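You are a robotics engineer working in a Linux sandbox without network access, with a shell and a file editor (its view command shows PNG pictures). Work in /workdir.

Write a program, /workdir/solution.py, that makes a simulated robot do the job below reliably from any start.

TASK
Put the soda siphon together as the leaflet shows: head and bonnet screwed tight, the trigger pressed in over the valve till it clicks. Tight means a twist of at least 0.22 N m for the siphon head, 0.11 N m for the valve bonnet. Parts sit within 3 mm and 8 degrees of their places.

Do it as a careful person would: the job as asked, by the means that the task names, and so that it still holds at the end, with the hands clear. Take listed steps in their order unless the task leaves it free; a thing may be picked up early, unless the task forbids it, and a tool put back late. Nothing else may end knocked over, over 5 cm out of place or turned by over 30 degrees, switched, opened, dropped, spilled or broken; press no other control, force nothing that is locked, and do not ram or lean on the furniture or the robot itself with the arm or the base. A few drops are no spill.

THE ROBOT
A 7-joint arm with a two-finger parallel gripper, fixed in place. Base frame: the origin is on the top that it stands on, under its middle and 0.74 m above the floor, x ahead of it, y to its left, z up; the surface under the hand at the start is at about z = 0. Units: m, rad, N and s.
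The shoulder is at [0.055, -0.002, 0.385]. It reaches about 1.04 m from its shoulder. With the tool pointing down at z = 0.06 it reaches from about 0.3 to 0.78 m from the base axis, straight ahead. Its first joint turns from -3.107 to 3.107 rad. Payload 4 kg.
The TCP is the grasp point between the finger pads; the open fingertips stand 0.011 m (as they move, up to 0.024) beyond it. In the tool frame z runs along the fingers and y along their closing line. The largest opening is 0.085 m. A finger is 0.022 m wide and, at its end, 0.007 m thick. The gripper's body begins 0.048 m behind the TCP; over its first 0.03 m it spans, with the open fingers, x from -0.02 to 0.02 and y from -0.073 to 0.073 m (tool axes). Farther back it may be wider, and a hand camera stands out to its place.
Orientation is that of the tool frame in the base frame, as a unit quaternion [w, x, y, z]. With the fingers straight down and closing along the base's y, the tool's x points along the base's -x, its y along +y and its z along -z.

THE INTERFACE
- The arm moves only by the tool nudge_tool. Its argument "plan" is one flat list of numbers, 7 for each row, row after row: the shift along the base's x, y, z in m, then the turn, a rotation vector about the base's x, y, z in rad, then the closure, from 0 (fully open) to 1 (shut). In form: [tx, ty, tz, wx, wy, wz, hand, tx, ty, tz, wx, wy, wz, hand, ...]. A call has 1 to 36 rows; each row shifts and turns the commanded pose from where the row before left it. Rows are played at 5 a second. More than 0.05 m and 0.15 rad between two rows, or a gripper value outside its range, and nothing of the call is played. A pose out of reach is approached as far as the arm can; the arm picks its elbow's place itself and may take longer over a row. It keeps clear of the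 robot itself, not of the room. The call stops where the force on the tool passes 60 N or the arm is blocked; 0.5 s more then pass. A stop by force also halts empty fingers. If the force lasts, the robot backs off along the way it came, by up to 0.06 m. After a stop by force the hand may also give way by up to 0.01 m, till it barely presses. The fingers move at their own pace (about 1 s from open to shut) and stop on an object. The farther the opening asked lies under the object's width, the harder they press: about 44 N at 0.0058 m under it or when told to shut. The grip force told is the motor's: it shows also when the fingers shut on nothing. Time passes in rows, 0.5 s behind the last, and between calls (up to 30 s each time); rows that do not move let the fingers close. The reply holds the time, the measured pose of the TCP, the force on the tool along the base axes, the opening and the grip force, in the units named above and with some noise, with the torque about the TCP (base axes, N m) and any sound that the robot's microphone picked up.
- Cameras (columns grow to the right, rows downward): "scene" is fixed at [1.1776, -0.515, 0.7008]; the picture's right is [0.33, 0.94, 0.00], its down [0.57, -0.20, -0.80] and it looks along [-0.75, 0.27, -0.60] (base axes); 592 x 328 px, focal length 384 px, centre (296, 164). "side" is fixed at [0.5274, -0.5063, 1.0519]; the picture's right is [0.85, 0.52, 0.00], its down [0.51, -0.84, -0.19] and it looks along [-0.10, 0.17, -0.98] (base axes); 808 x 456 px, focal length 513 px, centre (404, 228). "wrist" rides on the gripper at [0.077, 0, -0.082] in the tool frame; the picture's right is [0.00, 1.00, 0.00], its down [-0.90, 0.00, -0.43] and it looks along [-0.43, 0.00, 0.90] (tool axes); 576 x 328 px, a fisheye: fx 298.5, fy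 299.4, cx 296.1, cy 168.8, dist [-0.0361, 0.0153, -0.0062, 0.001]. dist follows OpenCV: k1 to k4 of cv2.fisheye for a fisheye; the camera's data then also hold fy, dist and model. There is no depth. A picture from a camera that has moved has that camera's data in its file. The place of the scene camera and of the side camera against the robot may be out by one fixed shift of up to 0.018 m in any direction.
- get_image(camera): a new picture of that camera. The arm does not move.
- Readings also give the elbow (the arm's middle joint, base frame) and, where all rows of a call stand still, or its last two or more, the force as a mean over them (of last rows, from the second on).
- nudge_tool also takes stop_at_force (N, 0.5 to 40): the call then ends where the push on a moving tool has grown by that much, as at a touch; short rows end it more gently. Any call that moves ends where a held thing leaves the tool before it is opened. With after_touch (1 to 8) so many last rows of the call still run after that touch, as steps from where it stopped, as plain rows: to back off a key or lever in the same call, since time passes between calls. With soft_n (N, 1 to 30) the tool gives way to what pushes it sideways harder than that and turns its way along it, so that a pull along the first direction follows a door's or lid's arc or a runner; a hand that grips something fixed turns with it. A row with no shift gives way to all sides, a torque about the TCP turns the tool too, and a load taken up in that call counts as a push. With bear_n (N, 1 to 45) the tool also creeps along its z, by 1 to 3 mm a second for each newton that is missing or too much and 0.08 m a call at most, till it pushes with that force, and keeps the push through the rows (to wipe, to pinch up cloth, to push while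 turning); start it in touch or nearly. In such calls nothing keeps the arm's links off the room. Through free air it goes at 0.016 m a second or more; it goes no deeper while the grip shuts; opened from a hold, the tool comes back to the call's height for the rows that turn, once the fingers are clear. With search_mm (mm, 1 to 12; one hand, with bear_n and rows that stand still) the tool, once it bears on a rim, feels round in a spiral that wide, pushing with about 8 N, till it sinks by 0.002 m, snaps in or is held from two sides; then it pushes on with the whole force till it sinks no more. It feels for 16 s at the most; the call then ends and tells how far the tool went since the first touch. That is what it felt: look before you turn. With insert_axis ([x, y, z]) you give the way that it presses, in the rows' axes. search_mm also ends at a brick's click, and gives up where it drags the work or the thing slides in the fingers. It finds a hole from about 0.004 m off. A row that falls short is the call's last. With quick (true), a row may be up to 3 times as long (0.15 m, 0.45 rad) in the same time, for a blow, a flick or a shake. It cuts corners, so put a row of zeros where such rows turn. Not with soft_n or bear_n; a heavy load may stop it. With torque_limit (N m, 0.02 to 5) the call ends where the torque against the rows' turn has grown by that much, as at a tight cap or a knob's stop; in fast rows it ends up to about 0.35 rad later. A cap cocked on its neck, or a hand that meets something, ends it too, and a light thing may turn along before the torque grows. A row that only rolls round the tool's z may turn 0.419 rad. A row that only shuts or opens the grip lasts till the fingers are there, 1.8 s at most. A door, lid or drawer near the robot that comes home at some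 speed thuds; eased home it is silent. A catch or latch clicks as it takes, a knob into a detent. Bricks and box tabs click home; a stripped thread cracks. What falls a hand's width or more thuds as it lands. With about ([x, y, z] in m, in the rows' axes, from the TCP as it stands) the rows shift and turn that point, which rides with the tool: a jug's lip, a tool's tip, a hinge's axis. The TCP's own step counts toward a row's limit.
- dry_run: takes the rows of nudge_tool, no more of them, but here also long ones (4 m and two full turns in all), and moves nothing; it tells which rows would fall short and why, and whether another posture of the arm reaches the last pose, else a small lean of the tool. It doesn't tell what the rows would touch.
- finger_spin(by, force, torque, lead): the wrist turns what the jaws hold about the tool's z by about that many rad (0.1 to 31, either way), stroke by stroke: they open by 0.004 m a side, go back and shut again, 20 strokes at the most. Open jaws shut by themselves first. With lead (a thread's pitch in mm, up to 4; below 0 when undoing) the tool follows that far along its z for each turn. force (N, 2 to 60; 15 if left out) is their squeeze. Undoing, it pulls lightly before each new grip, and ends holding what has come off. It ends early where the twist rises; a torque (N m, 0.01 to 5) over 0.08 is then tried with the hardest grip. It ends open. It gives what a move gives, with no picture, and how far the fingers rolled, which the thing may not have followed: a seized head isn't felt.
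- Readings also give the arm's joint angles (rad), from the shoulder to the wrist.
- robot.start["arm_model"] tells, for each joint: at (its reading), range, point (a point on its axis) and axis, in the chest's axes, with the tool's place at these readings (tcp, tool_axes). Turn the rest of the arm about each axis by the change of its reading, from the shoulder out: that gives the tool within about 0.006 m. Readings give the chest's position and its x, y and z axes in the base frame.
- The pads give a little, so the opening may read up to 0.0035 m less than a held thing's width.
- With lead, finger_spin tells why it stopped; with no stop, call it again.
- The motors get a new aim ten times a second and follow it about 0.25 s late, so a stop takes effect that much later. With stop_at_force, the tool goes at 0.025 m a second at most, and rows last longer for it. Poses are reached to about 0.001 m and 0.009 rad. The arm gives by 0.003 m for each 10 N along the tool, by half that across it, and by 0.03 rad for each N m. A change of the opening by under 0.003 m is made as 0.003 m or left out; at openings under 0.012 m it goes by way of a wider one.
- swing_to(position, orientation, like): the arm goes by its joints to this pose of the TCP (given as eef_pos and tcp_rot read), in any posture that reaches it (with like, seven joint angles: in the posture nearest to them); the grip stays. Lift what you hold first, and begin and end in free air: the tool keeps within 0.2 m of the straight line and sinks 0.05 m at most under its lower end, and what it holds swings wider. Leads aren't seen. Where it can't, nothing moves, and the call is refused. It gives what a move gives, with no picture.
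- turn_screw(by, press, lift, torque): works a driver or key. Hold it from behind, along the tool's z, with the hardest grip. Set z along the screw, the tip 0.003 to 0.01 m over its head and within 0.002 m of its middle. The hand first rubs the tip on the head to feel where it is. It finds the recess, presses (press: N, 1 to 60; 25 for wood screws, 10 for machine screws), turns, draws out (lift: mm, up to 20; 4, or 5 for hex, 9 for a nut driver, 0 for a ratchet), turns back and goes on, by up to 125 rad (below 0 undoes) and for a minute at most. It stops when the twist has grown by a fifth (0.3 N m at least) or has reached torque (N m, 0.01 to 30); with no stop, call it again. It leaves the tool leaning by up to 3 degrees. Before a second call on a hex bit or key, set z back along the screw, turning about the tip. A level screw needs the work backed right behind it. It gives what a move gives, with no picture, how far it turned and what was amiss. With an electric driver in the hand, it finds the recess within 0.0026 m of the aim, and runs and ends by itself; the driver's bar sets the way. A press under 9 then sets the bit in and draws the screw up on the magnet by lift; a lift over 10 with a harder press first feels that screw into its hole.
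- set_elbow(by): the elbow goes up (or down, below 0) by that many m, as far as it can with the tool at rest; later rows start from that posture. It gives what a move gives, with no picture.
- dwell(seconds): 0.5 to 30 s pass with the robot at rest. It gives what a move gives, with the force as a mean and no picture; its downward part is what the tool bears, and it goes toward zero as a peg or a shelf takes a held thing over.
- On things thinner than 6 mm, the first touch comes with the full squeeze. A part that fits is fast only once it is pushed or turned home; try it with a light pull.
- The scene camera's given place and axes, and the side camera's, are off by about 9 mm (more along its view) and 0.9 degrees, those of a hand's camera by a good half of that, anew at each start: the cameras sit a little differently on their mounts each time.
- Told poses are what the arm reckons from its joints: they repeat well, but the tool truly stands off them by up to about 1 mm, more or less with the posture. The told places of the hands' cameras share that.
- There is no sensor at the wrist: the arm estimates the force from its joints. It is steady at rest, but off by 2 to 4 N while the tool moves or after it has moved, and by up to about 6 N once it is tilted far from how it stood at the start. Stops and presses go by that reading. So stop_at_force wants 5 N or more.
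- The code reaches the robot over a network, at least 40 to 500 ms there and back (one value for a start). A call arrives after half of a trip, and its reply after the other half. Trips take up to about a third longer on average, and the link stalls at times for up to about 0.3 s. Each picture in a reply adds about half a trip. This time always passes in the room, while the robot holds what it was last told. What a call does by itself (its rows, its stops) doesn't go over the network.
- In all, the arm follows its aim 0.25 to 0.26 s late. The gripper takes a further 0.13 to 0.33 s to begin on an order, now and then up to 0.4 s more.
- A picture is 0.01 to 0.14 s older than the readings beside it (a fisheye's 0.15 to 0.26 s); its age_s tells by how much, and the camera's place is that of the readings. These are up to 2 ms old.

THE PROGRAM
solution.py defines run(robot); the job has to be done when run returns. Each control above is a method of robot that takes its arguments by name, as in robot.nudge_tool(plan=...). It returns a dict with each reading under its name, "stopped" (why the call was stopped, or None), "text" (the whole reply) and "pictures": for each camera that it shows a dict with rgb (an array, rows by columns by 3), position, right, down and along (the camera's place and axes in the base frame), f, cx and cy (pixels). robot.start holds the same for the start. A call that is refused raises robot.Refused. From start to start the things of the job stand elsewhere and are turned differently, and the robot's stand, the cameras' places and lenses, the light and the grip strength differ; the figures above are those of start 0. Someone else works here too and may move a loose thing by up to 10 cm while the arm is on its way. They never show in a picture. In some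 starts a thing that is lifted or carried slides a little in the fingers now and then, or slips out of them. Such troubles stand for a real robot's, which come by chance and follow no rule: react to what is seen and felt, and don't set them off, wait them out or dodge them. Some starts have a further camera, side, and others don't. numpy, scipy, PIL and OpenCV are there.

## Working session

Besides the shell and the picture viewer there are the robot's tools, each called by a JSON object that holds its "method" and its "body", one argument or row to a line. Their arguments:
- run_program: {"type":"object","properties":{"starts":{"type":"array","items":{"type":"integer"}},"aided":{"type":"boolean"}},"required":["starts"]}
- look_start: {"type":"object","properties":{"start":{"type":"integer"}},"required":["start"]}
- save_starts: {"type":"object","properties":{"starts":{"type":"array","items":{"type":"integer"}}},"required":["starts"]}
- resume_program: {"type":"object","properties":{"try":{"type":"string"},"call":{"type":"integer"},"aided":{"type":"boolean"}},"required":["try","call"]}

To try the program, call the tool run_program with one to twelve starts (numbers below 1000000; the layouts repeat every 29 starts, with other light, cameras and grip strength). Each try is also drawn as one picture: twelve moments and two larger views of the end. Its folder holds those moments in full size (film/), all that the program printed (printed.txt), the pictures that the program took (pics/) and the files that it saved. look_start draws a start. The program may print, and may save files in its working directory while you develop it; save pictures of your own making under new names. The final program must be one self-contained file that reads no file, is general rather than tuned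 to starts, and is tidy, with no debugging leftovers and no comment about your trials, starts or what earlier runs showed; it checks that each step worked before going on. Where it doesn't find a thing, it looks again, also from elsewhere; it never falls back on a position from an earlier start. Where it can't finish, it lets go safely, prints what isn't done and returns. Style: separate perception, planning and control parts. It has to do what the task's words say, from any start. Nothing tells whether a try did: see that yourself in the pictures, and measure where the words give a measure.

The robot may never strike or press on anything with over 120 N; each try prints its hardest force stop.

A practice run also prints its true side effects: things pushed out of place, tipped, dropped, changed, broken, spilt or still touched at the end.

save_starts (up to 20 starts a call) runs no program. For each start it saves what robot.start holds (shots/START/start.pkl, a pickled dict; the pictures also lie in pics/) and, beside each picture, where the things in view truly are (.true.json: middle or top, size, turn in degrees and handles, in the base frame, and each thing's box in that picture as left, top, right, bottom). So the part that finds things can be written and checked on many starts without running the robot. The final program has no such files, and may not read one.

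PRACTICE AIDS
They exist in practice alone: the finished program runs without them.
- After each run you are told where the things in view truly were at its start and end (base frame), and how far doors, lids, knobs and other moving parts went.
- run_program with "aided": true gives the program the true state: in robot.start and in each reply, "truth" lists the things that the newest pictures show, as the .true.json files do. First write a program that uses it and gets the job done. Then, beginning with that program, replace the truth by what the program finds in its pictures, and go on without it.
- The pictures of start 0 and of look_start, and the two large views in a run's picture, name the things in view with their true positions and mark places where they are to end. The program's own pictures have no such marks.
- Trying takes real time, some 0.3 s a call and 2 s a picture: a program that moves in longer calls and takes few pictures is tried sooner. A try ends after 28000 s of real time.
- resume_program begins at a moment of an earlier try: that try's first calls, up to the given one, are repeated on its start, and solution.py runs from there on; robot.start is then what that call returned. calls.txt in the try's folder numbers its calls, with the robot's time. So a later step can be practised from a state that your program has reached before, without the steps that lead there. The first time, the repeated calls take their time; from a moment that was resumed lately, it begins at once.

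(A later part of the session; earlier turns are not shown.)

```bash
cd /workdir; mkdir -p tmp; cat > tmp/tab.py <<'E'
import json,glob,pickle,collections
rows=collections.defaultdict(list)
for s in range(29):
    th={}
    for f in glob.glob(f'shots/{s}/pics/*.true.json'):
        for t in json.load(open(f))['things']: th[t['name']]=t
    st=pickle.load(open(f'shots/{s}/start.pkl','rb'))
    print(s,st['eef_pos'],st['tcp_rot'],{c:(p['rgb'].shape[:2],[round(float(x),2) for x in p['position']],p['f']) for c,p in st['pictures'].items()}, st['chest position'])
    for n,t in th.items(): rows[n].append((s,t['centre'],t['size'],t['yaw'],t['tilt'],t['foot_top_z']))
for n,r in rows.items():
    print(n)
    for x in r: print('  ',*x)
E
python3 tmp/tab.py
```

```text
0 [0.2197, -0.4037, 0.352] [0.0, 0.0, 1.0, 0.0] {'scene': ((328, 592), [1.18, -0.52, 0.7], 384.5), 'wrist': ((328, 576), [0.14, -0.4, 0.43], 298.5), 'side': ((456, 808), [0.53, -0.51, 1.05], 513.3)} [-0.0002, -0.0001, 0.3847]
1 [0.3918, 0.1646, 0.341] [0.0, 0.001, 1.0, -0.001] {'scene': ((328, 592), [-0.03, -0.58, 1.18], 450.6), 'wrist': ((328, 576), [0.31, 0.16, 0.42], 298.5), 'side': ((456, 808), [0.64, -0.36, 1.03], 520.7)} [-0.0001, -0.0, 0.3847]
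2 [0.3643, -0.3656, 0.3625] [0.0, 0.0, 1.0, 0.0] {'scene': ((328, 592), [0.28, -1.44, 0.96], 450.6), 'wrist': ((328, 576), [0.29, -0.37, 0.44], 298.5), 'side': ((456, 808), [0.17, -0.64, 1.01], 453.7)} [-0.0, -0.0, 0.385]
3 [0.4638, 0.2843, 0.3521] [0.001, 0.001, 1.0, 0.002] {'scene': ((328, 592), [1.04, 0.49, 0.76], 450.6), 'wrist': ((328, 576), [0.39, 0.28, 0.43], 298.5), 'side': ((456, 808), [0.64, 0.12, 1.04], 478.5)} [0.0001, -0.0, 0.3848]
4 [0.4181, -0.3638, 0.3282] [0.0, 0.0, 1.0, 0.0] {'scene': ((328, 592), [1.12, -0.61, 0.74], 337.2), 'wrist': ((328, 576), [0.34, -0.36, 0.41], 298.5), 'side': ((456, 808), [0.55, -0.66, 1.01], 454.4)} [-0.0, 0.0001, 0.3848]
5 [0.5395, -0.0629, 0.2685] [-0.001, 0.001, 1.0, 0.0] {'scene': ((328, 592), [-0.01, -0.58, 0.76], 434.3), 'wrist': ((328, 576), [0.46, -0.06, 0.35], 298.5), 'side': ((456, 808), [0.54, -0.33, 1.04], 475.2)} [0.0002, -0.0002, 0.3847]
6 [0.3156, 0.3963, 0.3779] [0.0, 0.0, 1.0, 0.0] {'scene': ((328, 592), [-0.04, 0.48, 0.63], 374.6), 'wrist': ((328, 576), [0.24, 0.4, 0.46], 298.5), 'side': ((456, 808), [0.58, 0.3, 1.0], 498.0)} [-0.0001, 0.0001, 0.3845]
7 [0.1803, -0.5127, 0.2828] [0.0, 0.0, 1.0, -0.001] {'scene': ((328, 592), [0.21, -1.2, 0.69], 381.6), 'wrist': ((328, 576), [0.1, -0.51, 0.36], 298.5), 'side': ((456, 808), [0.1, -0.86, 1.34], 618.1)} [0.0001, -0.0001, 0.3847]
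8 [0.412, -0.3548, 0.3215] [0.0, 0.0, 1.0, 0.0] {'scene': ((328, 592), [1.14, -1.02, 0.82], 450.6), 'wrist': ((328, 576), [0.33, -0.36, 0.4], 298.5), 'side': ((456, 808), [0.35, -0.75, 1.28], 626.4)} [-0.0002, 0.0001, 0.3847]
9 [0.3532, -0.3033, 0.3275] [0.0, 0.001, 1.0, 0.0] {'scene': ((328, 592), [0.91, -0.57, 0.81], 354.2), 'wrist': ((328, 576), [0.28, -0.3, 0.41], 298.5), 'side': ((456, 808), [0.45, -0.11, 0.99], 500.1)} [0.0001, -0.0002, 0.3847]
10 [0.5436, -0.0046, 0.2971] [0.001, 0.001, 1.0, 0.001] {'scene': ((328, 592), [0.99, -0.51, 0.75], 322.9), 'wrist': ((328, 576), [0.47, -0.01, 0.38], 298.5), 'side': ((456, 808), [0.58, -0.6, 1.3], 626.4)} [-0.0001, -0.0001, 0.3849]
11 [0.4802, -0.3316, 0.3201] [0.0, 0.0, 1.0, 0.0] {'scene': ((328, 592), [0.02, -0.71, 0.78], 426.1), 'wrist': ((328, 576), [0.4, -0.33, 0.4], 298.5), 'side': ((456, 808), [0.56, -0.66, 1.33], 626.4)} [0.0, -0.0001, 0.385]
12 [0.3721, 0.2572, 0.2945] [0.0, 0.0, 1.0, 0.0] {'scene': ((328, 592), [1.15, 0.39, 0.78], 415.9), 'wrist': ((328, 576), [0.29, 0.26, 0.38], 298.5), 'side': ((456, 808), [0.64, 0.45, 1.05], 542.4)} [-0.0001, -0.0001, 0.3848]
13 [0.4595, -0.023, 0.3626] [0.001, 0.001, 1.0, 0.0] {'scene': ((328, 592), [1.12, -0.46, 0.72], 397.6), 'wrist': ((328, 576), [0.38, -0.02, 0.44], 298.5), 'side': ((456, 808), [0.23, -0.56, 0.97], 529.8)} [0.0001, 0.0002, 0.3849]
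14 [0.5068, -0.1958, 0.3308] [0.0, 0.0, 1.0, 0.0] {'scene': ((328, 592), [1.1, -0.36, 0.8], 382.1), 'wrist': ((328, 576), [0.43, -0.2, 0.41], 298.5), 'side': ((456, 808), [0.74, -0.49, 1.33], 626.4)} [-0.0001, -0.0, 0.3847]
15 [0.5293, 0.1231, 0.3183] [0.0, 0.001, 1.0, -0.001] {'scene': ((328, 592), [-0.01, -0.34, 0.96], 359.2), 'wrist': ((328, 576), [0.45, 0.12, 0.4], 298.5), 'side': ((456, 808), [0.57, -0.1, 1.12], 583.5)} [0.0, -0.0001, 0.3849]
16 [-0.1023, -0.4478, 0.2823] [0.0, 0.0, 1.0, 0.001] {'scene': ((328, 592), [0.21, -1.21, 0.79], 450.6), 'wrist': ((328, 576), [-0.18, -0.45, 0.36], 298.5), 'side': ((456, 808), [-0.09, -0.54, 1.03], 533.6)} [0.0, 0.0001, 0.3848]
17 [0.5258, -0.1373, 0.3095] [0.0, 0.0, 1.0, 0.0] {'scene': ((328, 592), [1.16, -0.45, 0.64], 328.5), 'wrist': ((328, 576), [0.45, -0.14, 0.39], 298.5), 'side': ((456, 808), [0.57, -0.43, 0.97], 450.8)} [-0.0002, -0.0001, 0.3849]
18 [0.5184, 0.0652, 0.3787] [0.001, 0.001, 1.0, 0.0] {'scene': ((328, 592), [0.93, -0.86, 0.67], 439.4), 'wrist': ((328, 576), [0.44, 0.06, 0.46], 298.5), 'side': ((456, 808), [0.4, -0.58, 1.03], 565.6)} [0.0, 0.0, 0.3848]
19 [0.4112, 0.154, 0.3613] [0.0, 0.0, 1.0, 0.0] {'scene': ((328, 592), [1.18, 0.3, 0.75], 337.1), 'wrist': ((328, 576), [0.33, 0.15, 0.44], 298.5), 'side': ((456, 808), [0.7, 0.07, 1.0], 552.5)} [0.0001, 0.0002, 0.3847]
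20 [0.2727, -0.3703, 0.3599] [0.0, 0.001, 1.0, 0.0] {'scene': ((328, 592), [0.89, -0.63, 0.83], 373.5), 'wrist': ((328, 576), [0.19, -0.37, 0.44], 298.5), 'side': ((456, 808), [0.8, -0.26, 1.32], 626.4)} [-0.0001, -0.0002, 0.3849]
21 [0.3234, -0.3106, 0.3199] [0.0, 0.0, 1.0, 0.0] {'scene': ((328, 592), [0.97, -0.86, 0.69], 450.6), 'wrist': ((328, 576), [0.25, -0.31, 0.4], 298.5), 'side': ((456, 808), [0.43, -0.53, 1.06], 521.9)} [-0.0, -0.0, 0.3847]
22 [0.5061, -0.1985, 0.3785] [0.0, 0.0, 1.0, 0.0] {'scene': ((328, 592), [-0.06, -0.79, 0.66], 450.6), 'wrist': ((328, 576), [0.43, -0.2, 0.46], 298.5), 'side': ((456, 808), [0.6, -0.53, 0.99], 390.3)} [0.0002, -0.0001, 0.3848]
23 [0.5231, 0.1471, 0.3611] [0.0, 0.001, 1.0, 0.0] {'scene': ((328, 592), [-0.03, -0.43, 0.86], 382.9), 'wrist': ((328, 576), [0.45, 0.15, 0.44], 298.5), 'side': ((456, 808), [0.45, -0.06, 1.04], 483.8)} [0.0, 0.0, 0.3849]
24 [0.2805, -0.3643, 0.3394] [0.0, 0.0, 1.0, 0.0] {'scene': ((328, 592), [1.21, -0.36, 0.72], 352.5), 'wrist': ((328, 576), [0.2, -0.36, 0.42], 298.5), 'side': ((456, 808), [0.7, -0.51, 1.35], 626.4)} [0.0, 0.0, 0.3846]
25 [0.528, -0.0489, 0.3171] [0.0, 0.0, 1.0, 0.0] {'scene': ((328, 592), [-0.05, 0.87, 1.05], 450.6), 'wrist': ((328, 576), [0.45, -0.05, 0.4], 298.5), 'side': ((456, 808), [0.71, 0.52, 0.98], 601.0)} [0.0, -0.0001, 0.3847]
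26 [0.5034, -0.0398, 0.322] [0.0, 0.001, 1.0, 0.0] {'scene': ((328, 592), [0.95, -0.66, 0.78], 357.8), 'wrist': ((328, 576), [0.43, -0.04, 0.4], 298.5), 'side': ((456, 808), [0.42, -0.34, 0.99], 488.7)} [-0.0002, 0.0002, 0.3848]
27 [0.253, -0.3837, 0.35] [0.0, 0.001, 1.0, 0.0] {'scene': ((328, 592), [-0.12, -0.37, 0.81], 443.3), 'wrist': ((328, 576), [0.18, -0.38, 0.43], 298.5), 'side': ((456, 808), [0.31, -0.79, 1.29], 626.4)} [0.0001, -0.0003, 0.3849]
28 [0.4599, -0.2399, 0.3676] [0.0, 0.0, 1.0, 0.0] {'scene': ((328, 592), [-0.38, -0.25, 0.69], 447.0), 'wrist': ((328, 576), [0.38, -0.24, 0.45], 298.5), 'side': ((456, 808), [0.24, -0.71, 0.99], 439.4)} [0.0, 0.0, 0.3846]
dip tube
   0 [0.146, -0.303, 0.078] [0.027, 0.027, 0.132] -19.0 0 [0.012, 0.144]
   1 [0.258, -0.238, 0.078] [0.027, 0.027, 0.132] 16.0 0 [0.012, 0.144]
   2 [0.151, -0.211, 0.078] [0.027, 0.027, 0.132] -68.0 0 [0.012, 0.144]
   3 [0.83, -0.09, 0.078] [0.027, 0.027, 0.132] 153.0 0 [0.012, 0.144]
   4 [0.174, -0.206, 0.078] [0.027, 0.027, 0.132] 1.0 0 [0.012, 0.144]
   5 [0.209, -0.197, 0.078] [0.027, 0.027, 0.132] 31.0 0 [0.012, 0.144]
   6 [0.831, 0.051, 0.078] [0.027, 0.027, 0.132] -179.0 0 [0.012, 0.144]
   7 [0.021, -0.238, 0.078] [0.027, 0.027, 0.132] -32.0 0 [0.012, 0.144]
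   8 [0.208, -0.304, 0.078] [0.027, 0.027, 0.132] -18.0 0 [0.012, 0.144]
   9 [0.163, -0.252, 0.078] [0.027, 0.027, 0.132] -21.0 0 [0.012, 0.144]
   10 [0.163, -0.261, 0.078] [0.027, 0.027, 0.132] 33.0 0 [0.012, 0.144]
   11 [0.117, -0.308, 0.078] [0.027, 0.027, 0.132] 34.0 0 [0.012, 0.144]
   12 [0.822, 0.181, 0.078] [0.027, 0.027, 0.132] -168.0 0 [0.012, 0.144]
   13 [0.24, -0.409, 0.078] [0.027, 0.027, 0.132] 35.0 0 [0.012, 0.144]
   14 [0.278, -0.252, 0.078] [0.027, 0.027, 0.132] -12.0 0 [0.012, 0.144]
   15 [0.215, -0.308, 0.078] [0.027, 0.027, 0.132] 6.0 0 [0.012, 0.144]
   16 [0.158, -0.219, 0.078] [0.027, 0.027, 0.132] -38.0 0 [0.012, 0.144]
   17 [0.231, -0.158, 0.078] [0.027, 0.027, 0.132] -25.0 0 [0.012, 0.144]
   18 [0.092, -0.266, 0.078] [0.027, 0.027, 0.132] -6.0 0 [0.012, 0.144]
   19 [0.306, -0.019, 0.078] [0.027, 0.027, 0.132] 31.0 0 [0.012, 0.144]
   20 [0.222, -0.263, 0.078] [0.027, 0.027, 0.132] -3.0 0 [0.012, 0.144]
   21 [0.232, -0.235, 0.078] [0.027, 0.027, 0.132] 0.0 0 [0.012, 0.144]
   22 [0.162, -0.311, 0.078] [0.027, 0.027, 0.132] 22.0 0 [0.012, 0.144]
   23 [0.169, -0.258, 0.078] [0.027, 0.027, 0.132] 7.0 0 [0.012, 0.144]
   24 [0.25, -0.178, 0.078] [0.027, 0.027, 0.132] 15.0 0 [0.012, 0.144]
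   25 [0.789, 0.156, 0.078] [0.027, 0.027, 0.132] 164.0 0 [0.012, 0.144]
   26 [0.297, -0.133, 0.078] [0.027, 0.027, 0.132] 35.0 0 [0.012, 0.144]
   27 [0.142, -0.253, 0.078] [0.027, 0.027, 0.132] 21.0 0 [0.012, 0.144]
   28 [0.067, -0.275, 0.078] [0.027, 0.027, 0.132] -74.0 0 [0.012, 0.144]
neck seal
   0 [0.203, -0.323, 0.027] [0.027, 0.027, 0.005] -19.0 0 [0.024, 0.029]
   1 [0.316, -0.221, 0.027] [0.027, 0.027, 0.005] 16.0 0 [0.024, 0.029]
   2 [0.173, -0.267, 0.027] [0.027, 0.027, 0.005] -68.0 0 [0.024, 0.029]
   3 [0.776, -0.063, 0.027] [0.027, 0.027, 0.005] 153.0 0 [0.024, 0.029]
   4 [0.234, -0.205, 0.027] [0.027, 0.027, 0.005] 1.0 0 [0.024, 0.029]
   5 [0.261, -0.166, 0.027] [0.027, 0.027, 0.005] 31.0 0 [0.024, 0.029]
   6 [0.771, 0.05, 0.027] [0.027, 0.027, 0.005] -179.0 0 [0.024, 0.029]
   7 [0.072, -0.27, 0.027] [0.027, 0.027, 0.005] -32.0 0 [0.024, 0.029]
   8 [0.265, -0.323, 0.027] [0.027, 0.027, 0.005] -18.0 0 [0.024, 0.029]
   9 [0.219, -0.273, 0.027] [0.027, 0.027, 0.005] -21.0 0 [0.024, 0.029]
   10 [0.213, -0.228, 0.027] [0.027, 0.027, 0.005] 33.0 0 [0.024, 0.029]
   11 [0.167, -0.275, 0.027] [0.027, 0.027, 0.005] 34.0 0 [0.024, 0.029]
   12 [0.763, 0.169, 0.027] [0.027, 0.027, 0.005] -168.0 0 [0.024, 0.029]
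   13 [0.289, -0.375, 0.027] [0.027, 0.027, 0.005] 35.0 0 [0.024, 0.029]
   14 [0.336, -0.265, 0.027] [0.027, 0.027, 0.005] -12.0 0 [0.024, 0.029]
   15 [0.274, -0.302, 0.027] [0.027, 0.027, 0.005] 6.0 0 [0.024, 0.029]
   16 [0.205, -0.256, 0.027] [0.027, 0.027, 0.005] -38.0 0 [0.024, 0.029]
   17 [0.286, -0.183, 0.027] [0.027, 0.027, 0.005] -25.0 0 [0.024, 0.029]
   18 [0.151, -0.273, 0.027] [0.027, 0.027, 0.005] -6.0 0 [0.024, 0.029]
   19 [0.357, 0.012, 0.027] [0.027, 0.027, 0.005] 31.0 0 [0.024, 0.029]
   20 [0.282, -0.266, 0.027] [0.027, 0.027, 0.005] -3.0 0 [0.024, 0.029]
   21 [0.292, -0.235, 0.027] [0.027, 0.027, 0.005] 0.0 0 [0.024, 0.029]
   22 [0.218, -0.289, 0.027] [0.027, 0.027, 0.005] 22.0 0 [0.024, 0.029]
   23 [0.228, -0.25, 0.027] [0.027, 0.027, 0.005] 7.0 0 [0.024, 0.029]
   24 [0.308, -0.163, 0.027] [0.027, 0.027, 0.005] 15.0 0 [0.024, 0.029]
   25 [0.732, 0.173, 0.027] [0.027, 0.027, 0.005] 164.0 0 [0.024, 0.029]
   26 [0.346, -0.099, 0.027] [0.027, 0.027, 0.005] 35.0 0 [0.024, 0.029]
   27 [0.198, -0.231, 0.027] [0.027, 0.027, 0.005] 21.0 0 [0.024, 0.029]
   28 [0.083, -0.333, 0.027] [0.027, 0.027, 0.005] -74.0 0 [0.024, 0.029]
valve stem
   0 [0.288, -0.156, 0.023] [0.013, 0.013, 0.046] -100.0 0 [0.0, 0.046]
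   1 [0.271, -0.153, 0.005] [0.013, 0.013, 0.046] -164.0 95 [-0.004, 0.015]
   2 [0.015, -0.388, 0.023] [0.013, 0.013, 0.046] 2.0 0 [0.0, 0.046]
   3 [0.527, -0.097, 0.023] [0.013, 0.013, 0.046] -138.0 0 [0.0, 0.046]
   4 [0.543, -0.422, 0.023] [0.013, 0.013, 0.046] 0.0 0 [0.0, 0.046]
   5 [0.517, -0.026, 0.023] [0.013, 0.013, 0.046] 111.0 0 [0.0, 0.046]
   6 [0.732, -0.039, 0.023] [0.013, 0.013, 0.046] 76.0 0 [0.0, 0.046]
   7 [0.133, -0.262, 0.035] [0.013, 0.013, 0.046] -113.0 0 [0.012, 0.058]
   8 [0.351, -0.321, 0.035] [0.013, 0.013, 0.046] 16.0 0 [0.012, 0.058]
   9 [0.069, -0.338, 0.023] [0.013, 0.013, 0.046] 88.0 0 [0.0, 0.046]
   10 [0.219, -0.291, 0.023] [0.013, 0.013, 0.046] -114.0 0 [0.0, 0.046]
   11 [0.216, -0.295, 0.035] [0.013, 0.013, 0.046] -116.0 0 [0.012, 0.058]
   12 [0.563, 0.097, 0.023] [0.013, 0.013, 0.046] -30.0 0 [0.0, 0.046]
   13 [0.253, -0.347, 0.035] [0.013, 0.013, 0.046] 37.0 0 [0.012, 0.058]
   14 [0.485, -0.272, 0.023] [0.013, 0.013, 0.046] -114.0 0 [0.0, 0.046]
   15 [0.397, -0.312, 0.023] [0.013, 0.013, 0.046] -46.0 0 [0.0, 0.046]
   16 [0.191, -0.593, 0.023] [0.013, 0.013, 0.046] -63.0 0 [0.0, 0.046]
   17 [0.432, -0.353, 0.023] [0.013, 0.013, 0.046] -25.0 0 [0.0, 0.046]
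   18 [0.322, -0.319, 0.023] [0.013, 0.013, 0.046] -40.0 0 [0.0, 0.046]
   19 [0.371, 0.177, 0.023] [0.013, 0.013, 0.046] -100.0 0 [0.0, 0.046]
   20 [0.182, -0.362, 0.023] [0.013, 0.013, 0.046] -88.0 0 [0.0, 0.046]
   21 [0.406, -0.362, 0.023] [0.013, 0.013, 0.046] 113.0 0 [0.0, 0.046]
   22 [0.541, -0.262, 0.023] [0.013, 0.013, 0.046] 127.0 0 [0.0, 0.046]
   23 [0.414, -0.042, 0.023] [0.013, 0.013, 0.046] -144.0 0 [0.0, 0.046]
   24 [0.717, -0.224, 0.023] [0.013, 0.013, 0.046] 122.0 0 [0.0, 0.046]
   25 [0.722, 0.256, 0.005] [0.013, 0.013, 0.046] 165.0 95 [-0.004, 0.015]
   26 [0.689, -0.018, 0.023] [0.013, 0.013, 0.046] -1.0 0 [0.0, 0.046]
   27 [0.372, -0.194, 0.023] [0.013, 0.013, 0.046] 176.0 0 [0.0, 0.046]
   28 [0.186, -0.528, 0.023] [0.013, 0.013, 0.046] 121.0 0 [0.0, 0.046]
valve spring
   0 [0.48, -0.378, 0.012] [0.013, 0.013, 0.024] 133.0 0 [0.0, 0.024]
   1 [0.375, -0.075, 0.012] [0.013, 0.013, 0.024] 98.0 0 [0.0, 0.024]
   2 [0.196, -0.646, 0.012] [0.013, 0.013, 0.024] 109.0 0 [0.0, 0.024]
   3 [0.386, -0.14, 0.012] [0.013, 0.013, 0.024] 20.0 0 [0.0, 0.024]
   4 [0.463, -0.319, 0.012] [0.013, 0.013, 0.024] -139.0 0 [0.0, 0.024]
   5 [0.751, -0.194, 0.012] [0.013, 0.013, 0.024] 136.0 0 [0.0, 0.024]
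   6 [0.609, 0.021, 0.012] [0.013, 0.013, 0.024] 81.0 0 [0.0, 0.024]
   7 [0.264, -0.597, 0.012] [0.013, 0.013, 0.024] -109.0 0 [0.0, 0.024]
   8 [0.676, -0.377, 0.012] [0.013, 0.013, 0.024] 101.0 0 [0.0, 0.024]
   9 [0.27, -0.142, 0.012] [0.013, 0.013, 0.024] -106.0 0 [0.0, 0.024]
   10 [0.745, -0.36, 0.012] [0.013, 0.013, 0.024] 0.0 0 [0.0, 0.024]
   11 [0.789, -0.24, 0.012] [0.013, 0.013, 0.024] 99.0 0 [0.0, 0.024]
   12 [0.3, 0.276, 0.012] [0.013, 0.013, 0.024] 145.0 0 [0.0, 0.024]
   13 [0.586, -0.218, 0.012] [0.013, 0.013, 0.024] -54.0 0 [0.0, 0.024]
   14 [0.551, -0.316, 0.012] [0.013, 0.013, 0.024] -150.0 0 [0.0, 0.024]
   15 [0.531, -0.404, 0.012] [0.013, 0.013, 0.024] -44.0 0 [0.0, 0.024]
   16 [0.382, -0.605, 0.012] [0.013, 0.013, 0.024] -162.0 0 [0.0, 0.024]
   17 [0.821, -0.326, 0.012] [0.013, 0.013, 0.024] -179.0 0 [0.0, 0.024]
   18 [0.543, -0.293, 0.012] [0.013, 0.013, 0.024] 16.0 0 [0.0, 0.024]
   19 [0.448, 0.116, 0.012] [0.013, 0.013, 0.024] 140.0 0 [0.0, 0.024]
   20 [0.633, -0.234, 0.012] [0.013, 0.013, 0.024] -71.0 0 [0.0, 0.024]
   21 [0.463, -0.297, 0.012] [0.013, 0.013, 0.024] 98.0 0 [0.0, 0.024]
   22 [0.532, -0.101, 0.012] [0.013, 0.013, 0.024] -135.0 0 [0.0, 0.024]
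   23 [0.471, -0.336, 0.012] [0.013, 0.013, 0.024] 19.0 0 [0.0, 0.024]
   24 [0.497, -0.049, 0.012] [0.013, 0.013, 0.024] 99.0 0 [0.0, 0.024]
   25 [0.232, 0.375, 0.012] [0.013, 0.013, 0.024] 36.0 0 [0.0, 0.024]
   26 [0.497, -0.256, 0.012] [0.013, 0.013, 0.024] 115.0 0 [0.0, 0.024]
   27 [0.353, -0.242, 0.012] [0.013, 0.013, 0.024] -34.0 0 [0.0, 0.024]
   28 [0.292, -0.639, 0.012] [0.013, 0.013, 0.024] 176.0 0 [0.0, 0.024]
siphon head
   0 [0.671, -0.306, 0.016] [0.101, 0.042, 0.058] 146.0 100 [-0.022, 0.054]
   1 [0.601, -0.043, 0.016] [0.101, 0.042, 0.058] 71.0 100 [-0.022, 0.054]
   2 [0.117, -0.51, 0.016] [0.101, 0.042, 0.058] -132.0 100 [-0.022, 0.054]
   3 [0.515, 0.093, 0.016] [0.101, 0.042, 0.058] -48.0 100 [-0.022, 0.054]
   4 [0.626, -0.348, 0.016] [0.101, 0.042, 0.058] 65.0 100 [-0.022, 0.054]
   5 [0.845, -0.174, 0.016] [0.101, 0.042, 0.058] -84.0 100 [-0.022, 0.054]
   6 [0.319, 0.188, 0.016] [0.101, 0.042, 0.058] 157.0 100 [-0.022, 0.054]
   7 [0.431, -0.73, 0.016] [0.101, 0.042, 0.058] 114.0 100 [-0.022, 0.054]
   8 [0.453, -0.408, 0.016] [0.101, 0.042, 0.058] -25.0 100 [-0.022, 0.054]
   9 [0.485, -0.392, 0.016] [0.101, 0.042, 0.058] -66.0 100 [-0.022, 0.054]
   10 [0.321, -0.407, 0.016] [0.101, 0.042, 0.058] -32.0 100 [-0.022, 0.054]
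   11 [0.393, -0.299, 0.016] [0.101, 0.042, 0.058] -24.0 100 [-0.022, 0.054]
   12 [0.443, 0.33, 0.016] [0.101, 0.042, 0.058] 45.0 100 [-0.022, 0.054]
   13 [0.546, -0.329, 0.016] [0.101, 0.042, 0.058] -106.0 100 [-0.022, 0.054]
   14 [0.62, -0.298, 0.016] [0.101, 0.042, 0.058] 84.0 100 [-0.022, 0.054]
   15 [0.676, -0.313, 0.016] [0.101, 0.042, 0.058] 160.0 100 [-0.022, 0.054]
   16 [0.318, -0.653, 0.016] [0.101, 0.042, 0.058] -67.0 100 [-0.022, 0.054]
   17 [0.725, -0.249, 0.016] [0.101, 0.042, 0.058] -14.0 100 [-0.022, 0.054]
   18 [0.486, -0.397, 0.016] [0.101, 0.042, 0.058] 58.0 100 [-0.022, 0.054]
   19 [0.609, 0.193, 0.016] [0.101, 0.042, 0.058] -165.0 100 [-0.022, 0.054]
   20 [0.527, -0.403, 0.016] [0.101, 0.042, 0.058] -86.0 100 [-0.022, 0.054]
   21 [0.586, -0.154, 0.019] [0.101, 0.042, 0.058] -13.0 100 [-0.007, 0.046]
   22 [0.527, -0.345, 0.016] [0.101, 0.042, 0.058] -164.0 100 [-0.022, 0.054]
   23 [0.676, -0.254, 0.016] [0.101, 0.042, 0.058] -110.0 100 [-0.022, 0.054]
   24 [0.819, -0.266, 0.016] [0.101, 0.042, 0.058] 170.0 100 [-0.022, 0.054]
   25 [0.301, 0.254, 0.016] [0.101, 0.042, 0.058] 19.0 100 [-0.022, 0.054]
   26 [0.698, -0.249, 0.016] [0.101, 0.042, 0.058] 32.0 100 [-0.022, 0.054]
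   27 [0.353, -0.391, 0.016] [0.101, 0.042, 0.058] 137.0 100 [-0.022, 0.054]
   28 [0.367, -0.718, 0.016] [0.101, 0.042, 0.058] -63.0 100 [-0.022, 0.054]
valve bonnet
   0 [0.826, -0.108, 0.011] [0.032, 0.032, 0.022] -52.0 0 [0.0, 0.022]
   1 [0.738, -0.267, 0.011] [0.032, 0.032, 0.022] 24.0 0 [0.0, 0.022]
   2 [0.417, -0.77, 0.011] [0.032, 0.032, 0.022] 99.0 0 [0.0, 0.022]
   3 [0.373, 0.145, 0.011] [0.032, 0.032, 0.022] 173.0 0 [0.0, 0.022]
   4 [0.379, -0.308, 0.011] [0.032, 0.032, 0.022] -153.0 0 [0.0, 0.022]
   5 [0.44, -0.346, 0.011] [0.032, 0.032, 0.022] -55.0 0 [0.0, 0.022]
   6 [0.444, -0.094, 0.011] [0.032, 0.032, 0.022] -138.0 0 [0.0, 0.022]
   7 [0.155, -0.555, 0.011] [0.032, 0.032, 0.022] -83.0 0 [0.0, 0.022]
   8 [0.608, -0.193, 0.011] [0.032, 0.032, 0.022] -32.0 0 [0.0, 0.022]
   9 [0.499, -0.283, 0.011] [0.032, 0.032, 0.022] -14.0 0 [0.0, 0.022]
   10 [0.504, -0.165, 0.011] [0.032, 0.032, 0.022] -54.0 0 [0.0, 0.022]
   11 [0.53, -0.301, 0.011] [0.032, 0.032, 0.022] 114.0 0 [0.0, 0.022]
   12 [0.246, 0.375, 0.011] [0.032, 0.032, 0.022] 28.0 0 [0.0, 0.022]
   13 [0.653, -0.339, 0.011] [0.032, 0.032, 0.022] 135.0 0 [0.0, 0.022]
   14 [0.619, -0.168, 0.011] [0.032, 0.032, 0.022] -14.0 0 [0.0, 0.022]
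   15 [0.572, -0.349, 0.011] [0.032, 0.032, 0.022] 166.0 0 [0.0, 0.022]
   16 [0.377, -0.546, 0.011] [0.032, 0.032, 0.022] 152.0 0 [0.0, 0.022]
   17 [0.765, -0.322, 0.011] [0.032, 0.032, 0.022] -136.0 0 [0.0, 0.022]
   18 [0.67, -0.348, 0.011] [0.032, 0.032, 0.022] -166.0 0 [0.0, 0.022]
   19 [0.642, 0.303, 0.011] [0.032, 0.032, 0.022] -164.0 0 [0.0, 0.022]
   20 [0.73, -0.331, 0.011] [0.032, 0.032, 0.022] 88.0 0 [0.0, 0.022]
   21 [0.696, -0.361, 0.011] [0.032, 0.032, 0.022] -157.0 0 [0.0, 0.022]
   22 [0.517, -0.195, 0.011] [0.032, 0.032, 0.022] -14.0 0 [0.0, 0.022]
   23 [0.474, -0.261, 0.011] [0.032, 0.032, 0.022] -171.0 0 [0.0, 0.022]
   24 [0.661, -0.124, 0.011] [0.032, 0.032, 0.022] -137.0 0 [0.0, 0.022]
   25 [0.444, 0.165, 0.011] [0.032, 0.032, 0.022] -41.0 0 [0.0, 0.022]
   26 [0.834, -0.304, 0.011] [0.032, 0.032, 0.022] -145.0 0 [0.0, 0.022]
   27 [0.816, -0.311, 0.011] [0.032, 0.032, 0.022] 22.0 0 [0.0, 0.022]
   28 [0.233, -0.611, 0.011] [0.032, 0.032, 0.022] -160.0 0 [0.0, 0.022]
siphon trigger
   0 [0.521, -0.13, 0.007] [0.084, 0.014, 0.055] -85.0 90 [0.0, 0.014]
   1 [0.792, -0.132, 0.013] [0.084, 0.014, 0.055] 151.0 69 [-0.004, 0.031]
   2 [0.261, -0.611, 0.007] [0.084, 0.014, 0.055] 79.0 90 [0.0, 0.014]
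   3 [0.287, -0.142, 0.007] [0.084, 0.014, 0.055] -1.0 90 [0.0, 0.014]
   4 [0.769, -0.432, 0.007] [0.084, 0.014, 0.055] 140.0 90 [0.0, 0.014]
   5 [0.682, -0.278, 0.019] [0.084, 0.014, 0.055] -140.0 90 [0.012, 0.026]
   6 [0.46, 0.131, 0.007] [0.084, 0.014, 0.055] -165.0 90 [0.0, 0.014]
   7 [0.376, -0.47, 0.007] [0.084, 0.014, 0.055] 26.0 90 [0.0, 0.014]
   8 [0.607, -0.341, 0.007] [0.084, 0.014, 0.055] 50.0 90 [0.0, 0.014]
   9 [0.694, -0.31, 0.007] [0.084, 0.014, 0.055] 123.0 90 [0.0, 0.014]
   10 [0.703, -0.32, 0.007] [0.084, 0.014, 0.055] 160.0 90 [0.0, 0.014]
   11 [0.581, -0.21, 0.007] [0.084, 0.014, 0.055] -111.0 90 [0.0, 0.014]
   12 [0.168, 0.345, 0.007] [0.084, 0.014, 0.055] -13.0 90 [0.0, 0.014]
   13 [0.676, -0.433, 0.007] [0.084, 0.014, 0.055] -92.0 90 [0.0, 0.014]
   14 [0.786, -0.106, 0.018] [0.084, 0.014, 0.055] -173.0 86 [0.009, 0.027]
   15 [0.844, -0.321, 0.007] [0.084, 0.014, 0.055] -166.0 90 [0.0, 0.014]
   16 [0.599, -0.546, 0.012] [0.084, 0.014, 0.055] 2.0 76 [-0.011, 0.035]
   17 [0.631, -0.118, 0.007] [0.084, 0.014, 0.055] -34.0 90 [0.0, 0.014]
   18 [0.784, -0.21, 0.007] [0.084, 0.014, 0.055] -56.0 90 [0.0, 0.014]
   19 [0.742, 0.435, 0.007] [0.084, 0.014, 0.055] 143.0 90 [0.0, 0.014]
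   20 [0.377, -0.141, 0.007] [0.084, 0.014, 0.055] 124.0 90 [0.0, 0.014]
   21 [0.756, -0.014, 0.012] [0.084, 0.014, 0.055] -10.0 84 [-0.003, 0.026]
   22 [0.702, -0.362, 0.007] [0.084, 0.014, 0.055] 89.0 90 [0.0, 0.014]
   23 [0.716, -0.1, 0.007] [0.084, 0.014, 0.055] 92.0 90 [0.0, 0.014]
   24 [0.577, -0.277, 0.007] [0.084, 0.014, 0.055] 74.0 90 [0.0, 0.014]
   25 [0.579, 0.335, 0.007] [0.084, 0.014, 0.055] -151.0 90 [0.0, 0.014]
   26 [0.609, -0.298, 0.007] [0.084, 0.014, 0.055] -53.0 90 [0.0, 0.014]
   27 [0.431, -0.125, 0.007] [0.084, 0.014, 0.055] 34.0 90 [0.0, 0.014]
   28 [0.482, -0.548, 0.019] [0.084, 0.014, 0.055] 64.0 90 [0.012, 0.026]
parts board
   0 [0.203, -0.323, 0.036] [0.18, 0.09, 0.072] -19.0 0 [0.0, 0.072]
   2 [0.173, -0.267, 0.036] [0.18, 0.09, 0.072] -68.0 0 [0.0, 0.072]
   4 [0.234, -0.205, 0.036] [0.18, 0.09, 0.072] 1.0 0 [0.0, 0.072]
   5 [0.261, -0.166, 0.036] [0.18, 0.09, 0.072] 31.0 0 [0.0, 0.072]
   7 [0.453, -0.594, 0.017] [0.17, 0.09, 0.034] -45.0 0 [0.0, 0.034]
   8 [0.265, -0.323, 0.036] [0.18, 0.09, 0.072] -18.0 0 [0.0, 0.072]
   9 [0.64, -0.2, 0.017] [0.17, 0.09, 0.034] 0.0 0 [0.0, 0.034]
   10 [0.64, -0.2, 0.017] [0.17, 0.09, 0.034] 0.0 0 [0.0, 0.034]
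   11 [0.167, -0.275, 0.036] [0.18, 0.09, 0.072] 34.0 0 [0.0, 0.072]
   12 [0.31, 0.15, 0.017] [0.17, 0.09, 0.034] 180.0 0 [0.0, 0.034]
   14 [0.786, -0.137, 0.017] [0.17, 0.09, 0.034] -25.0 0 [0.0, 0.034]
   17 [0.286, -0.183, 0.036] [0.18, 0.09, 0.072] -25.0 0 [0.0, 0.072]
   19 [0.357, 0.012, 0.036] [0.18, 0.09, 0.072] 31.0 0 [0.0, 0.072]
   20 [0.282, -0.266, 0.036] [0.18, 0.09, 0.072] -3.0 0 [0.0, 0.072]
   21 [0.292, -0.235, 0.036] [0.18, 0.09, 0.072] 0.0 0 [0.0, 0.072]
   22 [0.64, -0.15, 0.017] [0.17, 0.09, 0.034] 0.0 0 [0.0, 0.034]
   23 [0.591, -0.093, 0.017] [0.17, 0.09, 0.034] 19.0 0 [0.0, 0.034]
   24 [0.308, -0.163, 0.036] [0.18, 0.09, 0.072] 15.0 0 [0.0, 0.072]
   25 [0.732, 0.173, 0.036] [0.18, 0.09, 0.072] 164.0 0 [0.0, 0.072]
   26 [0.79, -0.1, 0.017] [0.17, 0.09, 0.034] 0.0 0 [0.0, 0.034]
   27 [0.198, -0.231, 0.036] [0.18, 0.09, 0.072] 21.0 0 [0.0, 0.072]
siphon bottle
   0 [0.45, -0.24, 0.078] [0.088, 0.088, 0.155] 0.0 0 [0.0, 0.155]
   1 [0.5, -0.14, 0.078] [0.088, 0.088, 0.155] 0.0 0 [0.0, 0.155]
   2 [0.29, -0.488, 0.078] [0.088, 0.088, 0.155] -45.0 0 [0.0, 0.155]
   3 [0.55, -0.01, 0.078] [0.088, 0.088, 0.155] 180.0 0 [0.0, 0.155]
   4 [0.5, -0.24, 0.078] [0.088, 0.088, 0.155] 0.0 0 [0.0, 0.155]
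   5 [0.45, -0.14, 0.078] [0.088, 0.088, 0.155] 0.0 0 [0.0, 0.155]
   7 [0.255, -0.453, 0.078] [0.088, 0.088, 0.155] -45.0 0 [0.0, 0.155]
   8 [0.5, -0.24, 0.078] [0.088, 0.088, 0.155] 0.0 0 [0.0, 0.155]
   9 [0.4, -0.24, 0.078] [0.088, 0.088, 0.155] 0.0 0 [0.0, 0.155]
   10 [0.4, -0.24, 0.078] [0.088, 0.088, 0.155] 0.0 0 [0.0, 0.155]
   11 [0.4, -0.14, 0.078] [0.088, 0.088, 0.155] 0.0 0 [0.0, 0.155]
   12 [0.55, 0.19, 0.078] [0.088, 0.088, 0.155] 180.0 0 [0.0, 0.155]
   13 [0.45, -0.24, 0.078] [0.088, 0.088, 0.155] 0.0 0 [0.0, 0.155]
   14 [0.5, -0.14, 0.078] [0.088, 0.088, 0.155] 0.0 0 [0.0, 0.155]
   17 [0.5, -0.19, 0.078] [0.088, 0.088, 0.155] 0.0 0 [0.0, 0.155]
   19 [0.452, 0.255, 0.078] [0.088, 0.088, 0.155] 45.0 0 [0.0, 0.155]
   20 [0.45, -0.24, 0.078] [0.088, 0.088, 0.155] 0.0 0 [0.0, 0.155]
   21 [0.55, -0.24, 0.078] [0.088, 0.088, 0.155] 0.0 0 [0.0, 0.155]
   22 [0.4, -0.19, 0.078] [0.088, 0.088, 0.155] 0.0 0 [0.0, 0.155]
   23 [0.4, -0.14, 0.078] [0.088, 0.088, 0.155] 0.0 0 [0.0, 0.155]
   25 [0.55, 0.19, 0.078] [0.088, 0.088, 0.155] 180.0 0 [0.0, 0.155]
   26 [0.55, -0.14, 0.078] [0.088, 0.088, 0.155] 0.0 0 [0.0, 0.155]
   27 [0.45, -0.24, 0.078] [0.088, 0.088, 0.155] 0.0 0 [0.0, 0.155]
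   28 [0.325, -0.453, 0.078] [0.088, 0.088, 0.155] -45.0 0 [0.0, 0.155]
leaflet
   1 [0.602, 0.144, 0.133] [0.42, 0.193, 0.265] 3.0 0 [0.0, 0.265]
   2 [0.527, -0.341, 0.133] [0.42, 0.193, 0.265] -45.0 0 [0.0, 0.265]
   5 [0.389, 0.131, 0.133] [0.42, 0.193, 0.265] 1.0 0 [0.0, 0.265]
   7 [0.436, -0.214, 0.133] [0.42, 0.193, 0.265] -53.0 0 [0.0, 0.265]
   9 [0.487, 0.037, 0.133] [0.42, 0.193, 0.265] 3.0 0 [0.0, 0.265]
   10 [0.457, 0.032, 0.133] [0.42, 0.193, 0.265] 8.0 0 [0.0, 0.265]
   13 [0.482, 0.053, 0.133] [0.42, 0.193, 0.265] 14.0 0 [0.0, 0.265]
   14 [0.549, 0.172, 0.133] [0.42, 0.193, 0.265] 12.0 0 [0.0, 0.265]
   15 [0.489, 0.035, 0.133] [0.42, 0.193, 0.265] -19.0 0 [0.0, 0.265]
   17 [0.517, 0.085, 0.133] [0.42, 0.193, 0.265] 1.0 0 [0.0, 0.265]
   18 [0.38, -0.017, 0.133] [0.42, 0.193, 0.265] -7.0 0 [0.0, 0.265]
   19 [0.235, 0.321, 0.133] [0.42, 0.193, 0.265] 58.0 0 [0.0, 0.265]
   21 [0.468, 0.049, 0.133] [0.42, 0.193, 0.265] -12.0 0 [0.0, 0.265]
   22 [0.415, 0.089, 0.133] [0.42, 0.193, 0.265] 1.0 0 [0.0, 0.265]
   23 [0.506, 0.16, 0.133] [0.42, 0.193, 0.265] 7.0 0 [0.0, 0.265]
   25 [0.668, -0.056, 0.133] [0.42, 0.193, 0.265] 170.0 0 [0.0, 0.265]
   26 [0.531, 0.141, 0.133] [0.42, 0.193, 0.265] -3.0 0 [0.0, 0.265]
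   28 [0.552, -0.266, 0.133] [0.42, 0.193, 0.265] -57.0 0 [0.0, 0.265]
```

```bash
cd /workdir; cat > tmp/mont.py <<'E'
import sys,cv2,numpy as np
def mont(files,out,cols,scale=1.0,labels=None):
    ims=[]
    for i,f in enumerate(files):
        im=cv2.imread(f) if isinstance(f,str) else f
        if scale!=1: im=cv2.resize(im,None,fx=scale,fy=scale,interpolation=cv2.INTER_CUBIC if scale>1 else cv2.INTER_AREA)
        im=im.copy()
        if labels: cv2.putText(im,str(labels[i]),(4,16),cv2.FONT_HERSHEY_SIMPLEX,0.55,(255,0,255),2)
        ims.append(im)
    h=max(i.shape[0] for i in ims); w=max(i.shape[1] for i in ims)
    rows=(len(ims)+cols-1)//cols
    M=np.zeros((rows*h,cols*w,3),np.uint8)
    for k,im in enumerate(ims): M[k//cols*h:k//cols*h+im.shape[0],k%cols*w:k%cols*w+im.shape[1]]=im
    cv2.imwrite(out,M)
E
python3 -c "
import sys; sys.path.insert(0,'tmp')
from mont import *
mont([f'shots/{s}/pics/000_side.png' for s in range(1,7)],'tmp/m1.png',2,labels=list(range(1,7)))
mont([f'shots/{s}/pics/000_scene.png' for s in range(0,12)],'tmp/m2.png',3,labels=list(range(0,12)))
im=cv2.imread('shots/0/pics/000_side.png')[0:200,400:690]
cv2.imwrite('tmp/leaf.png',cv2.resize(im,None,fx=5,fy=5,interpolation=cv2.INTER_CUBIC))
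"
```

```text
(no output)
```

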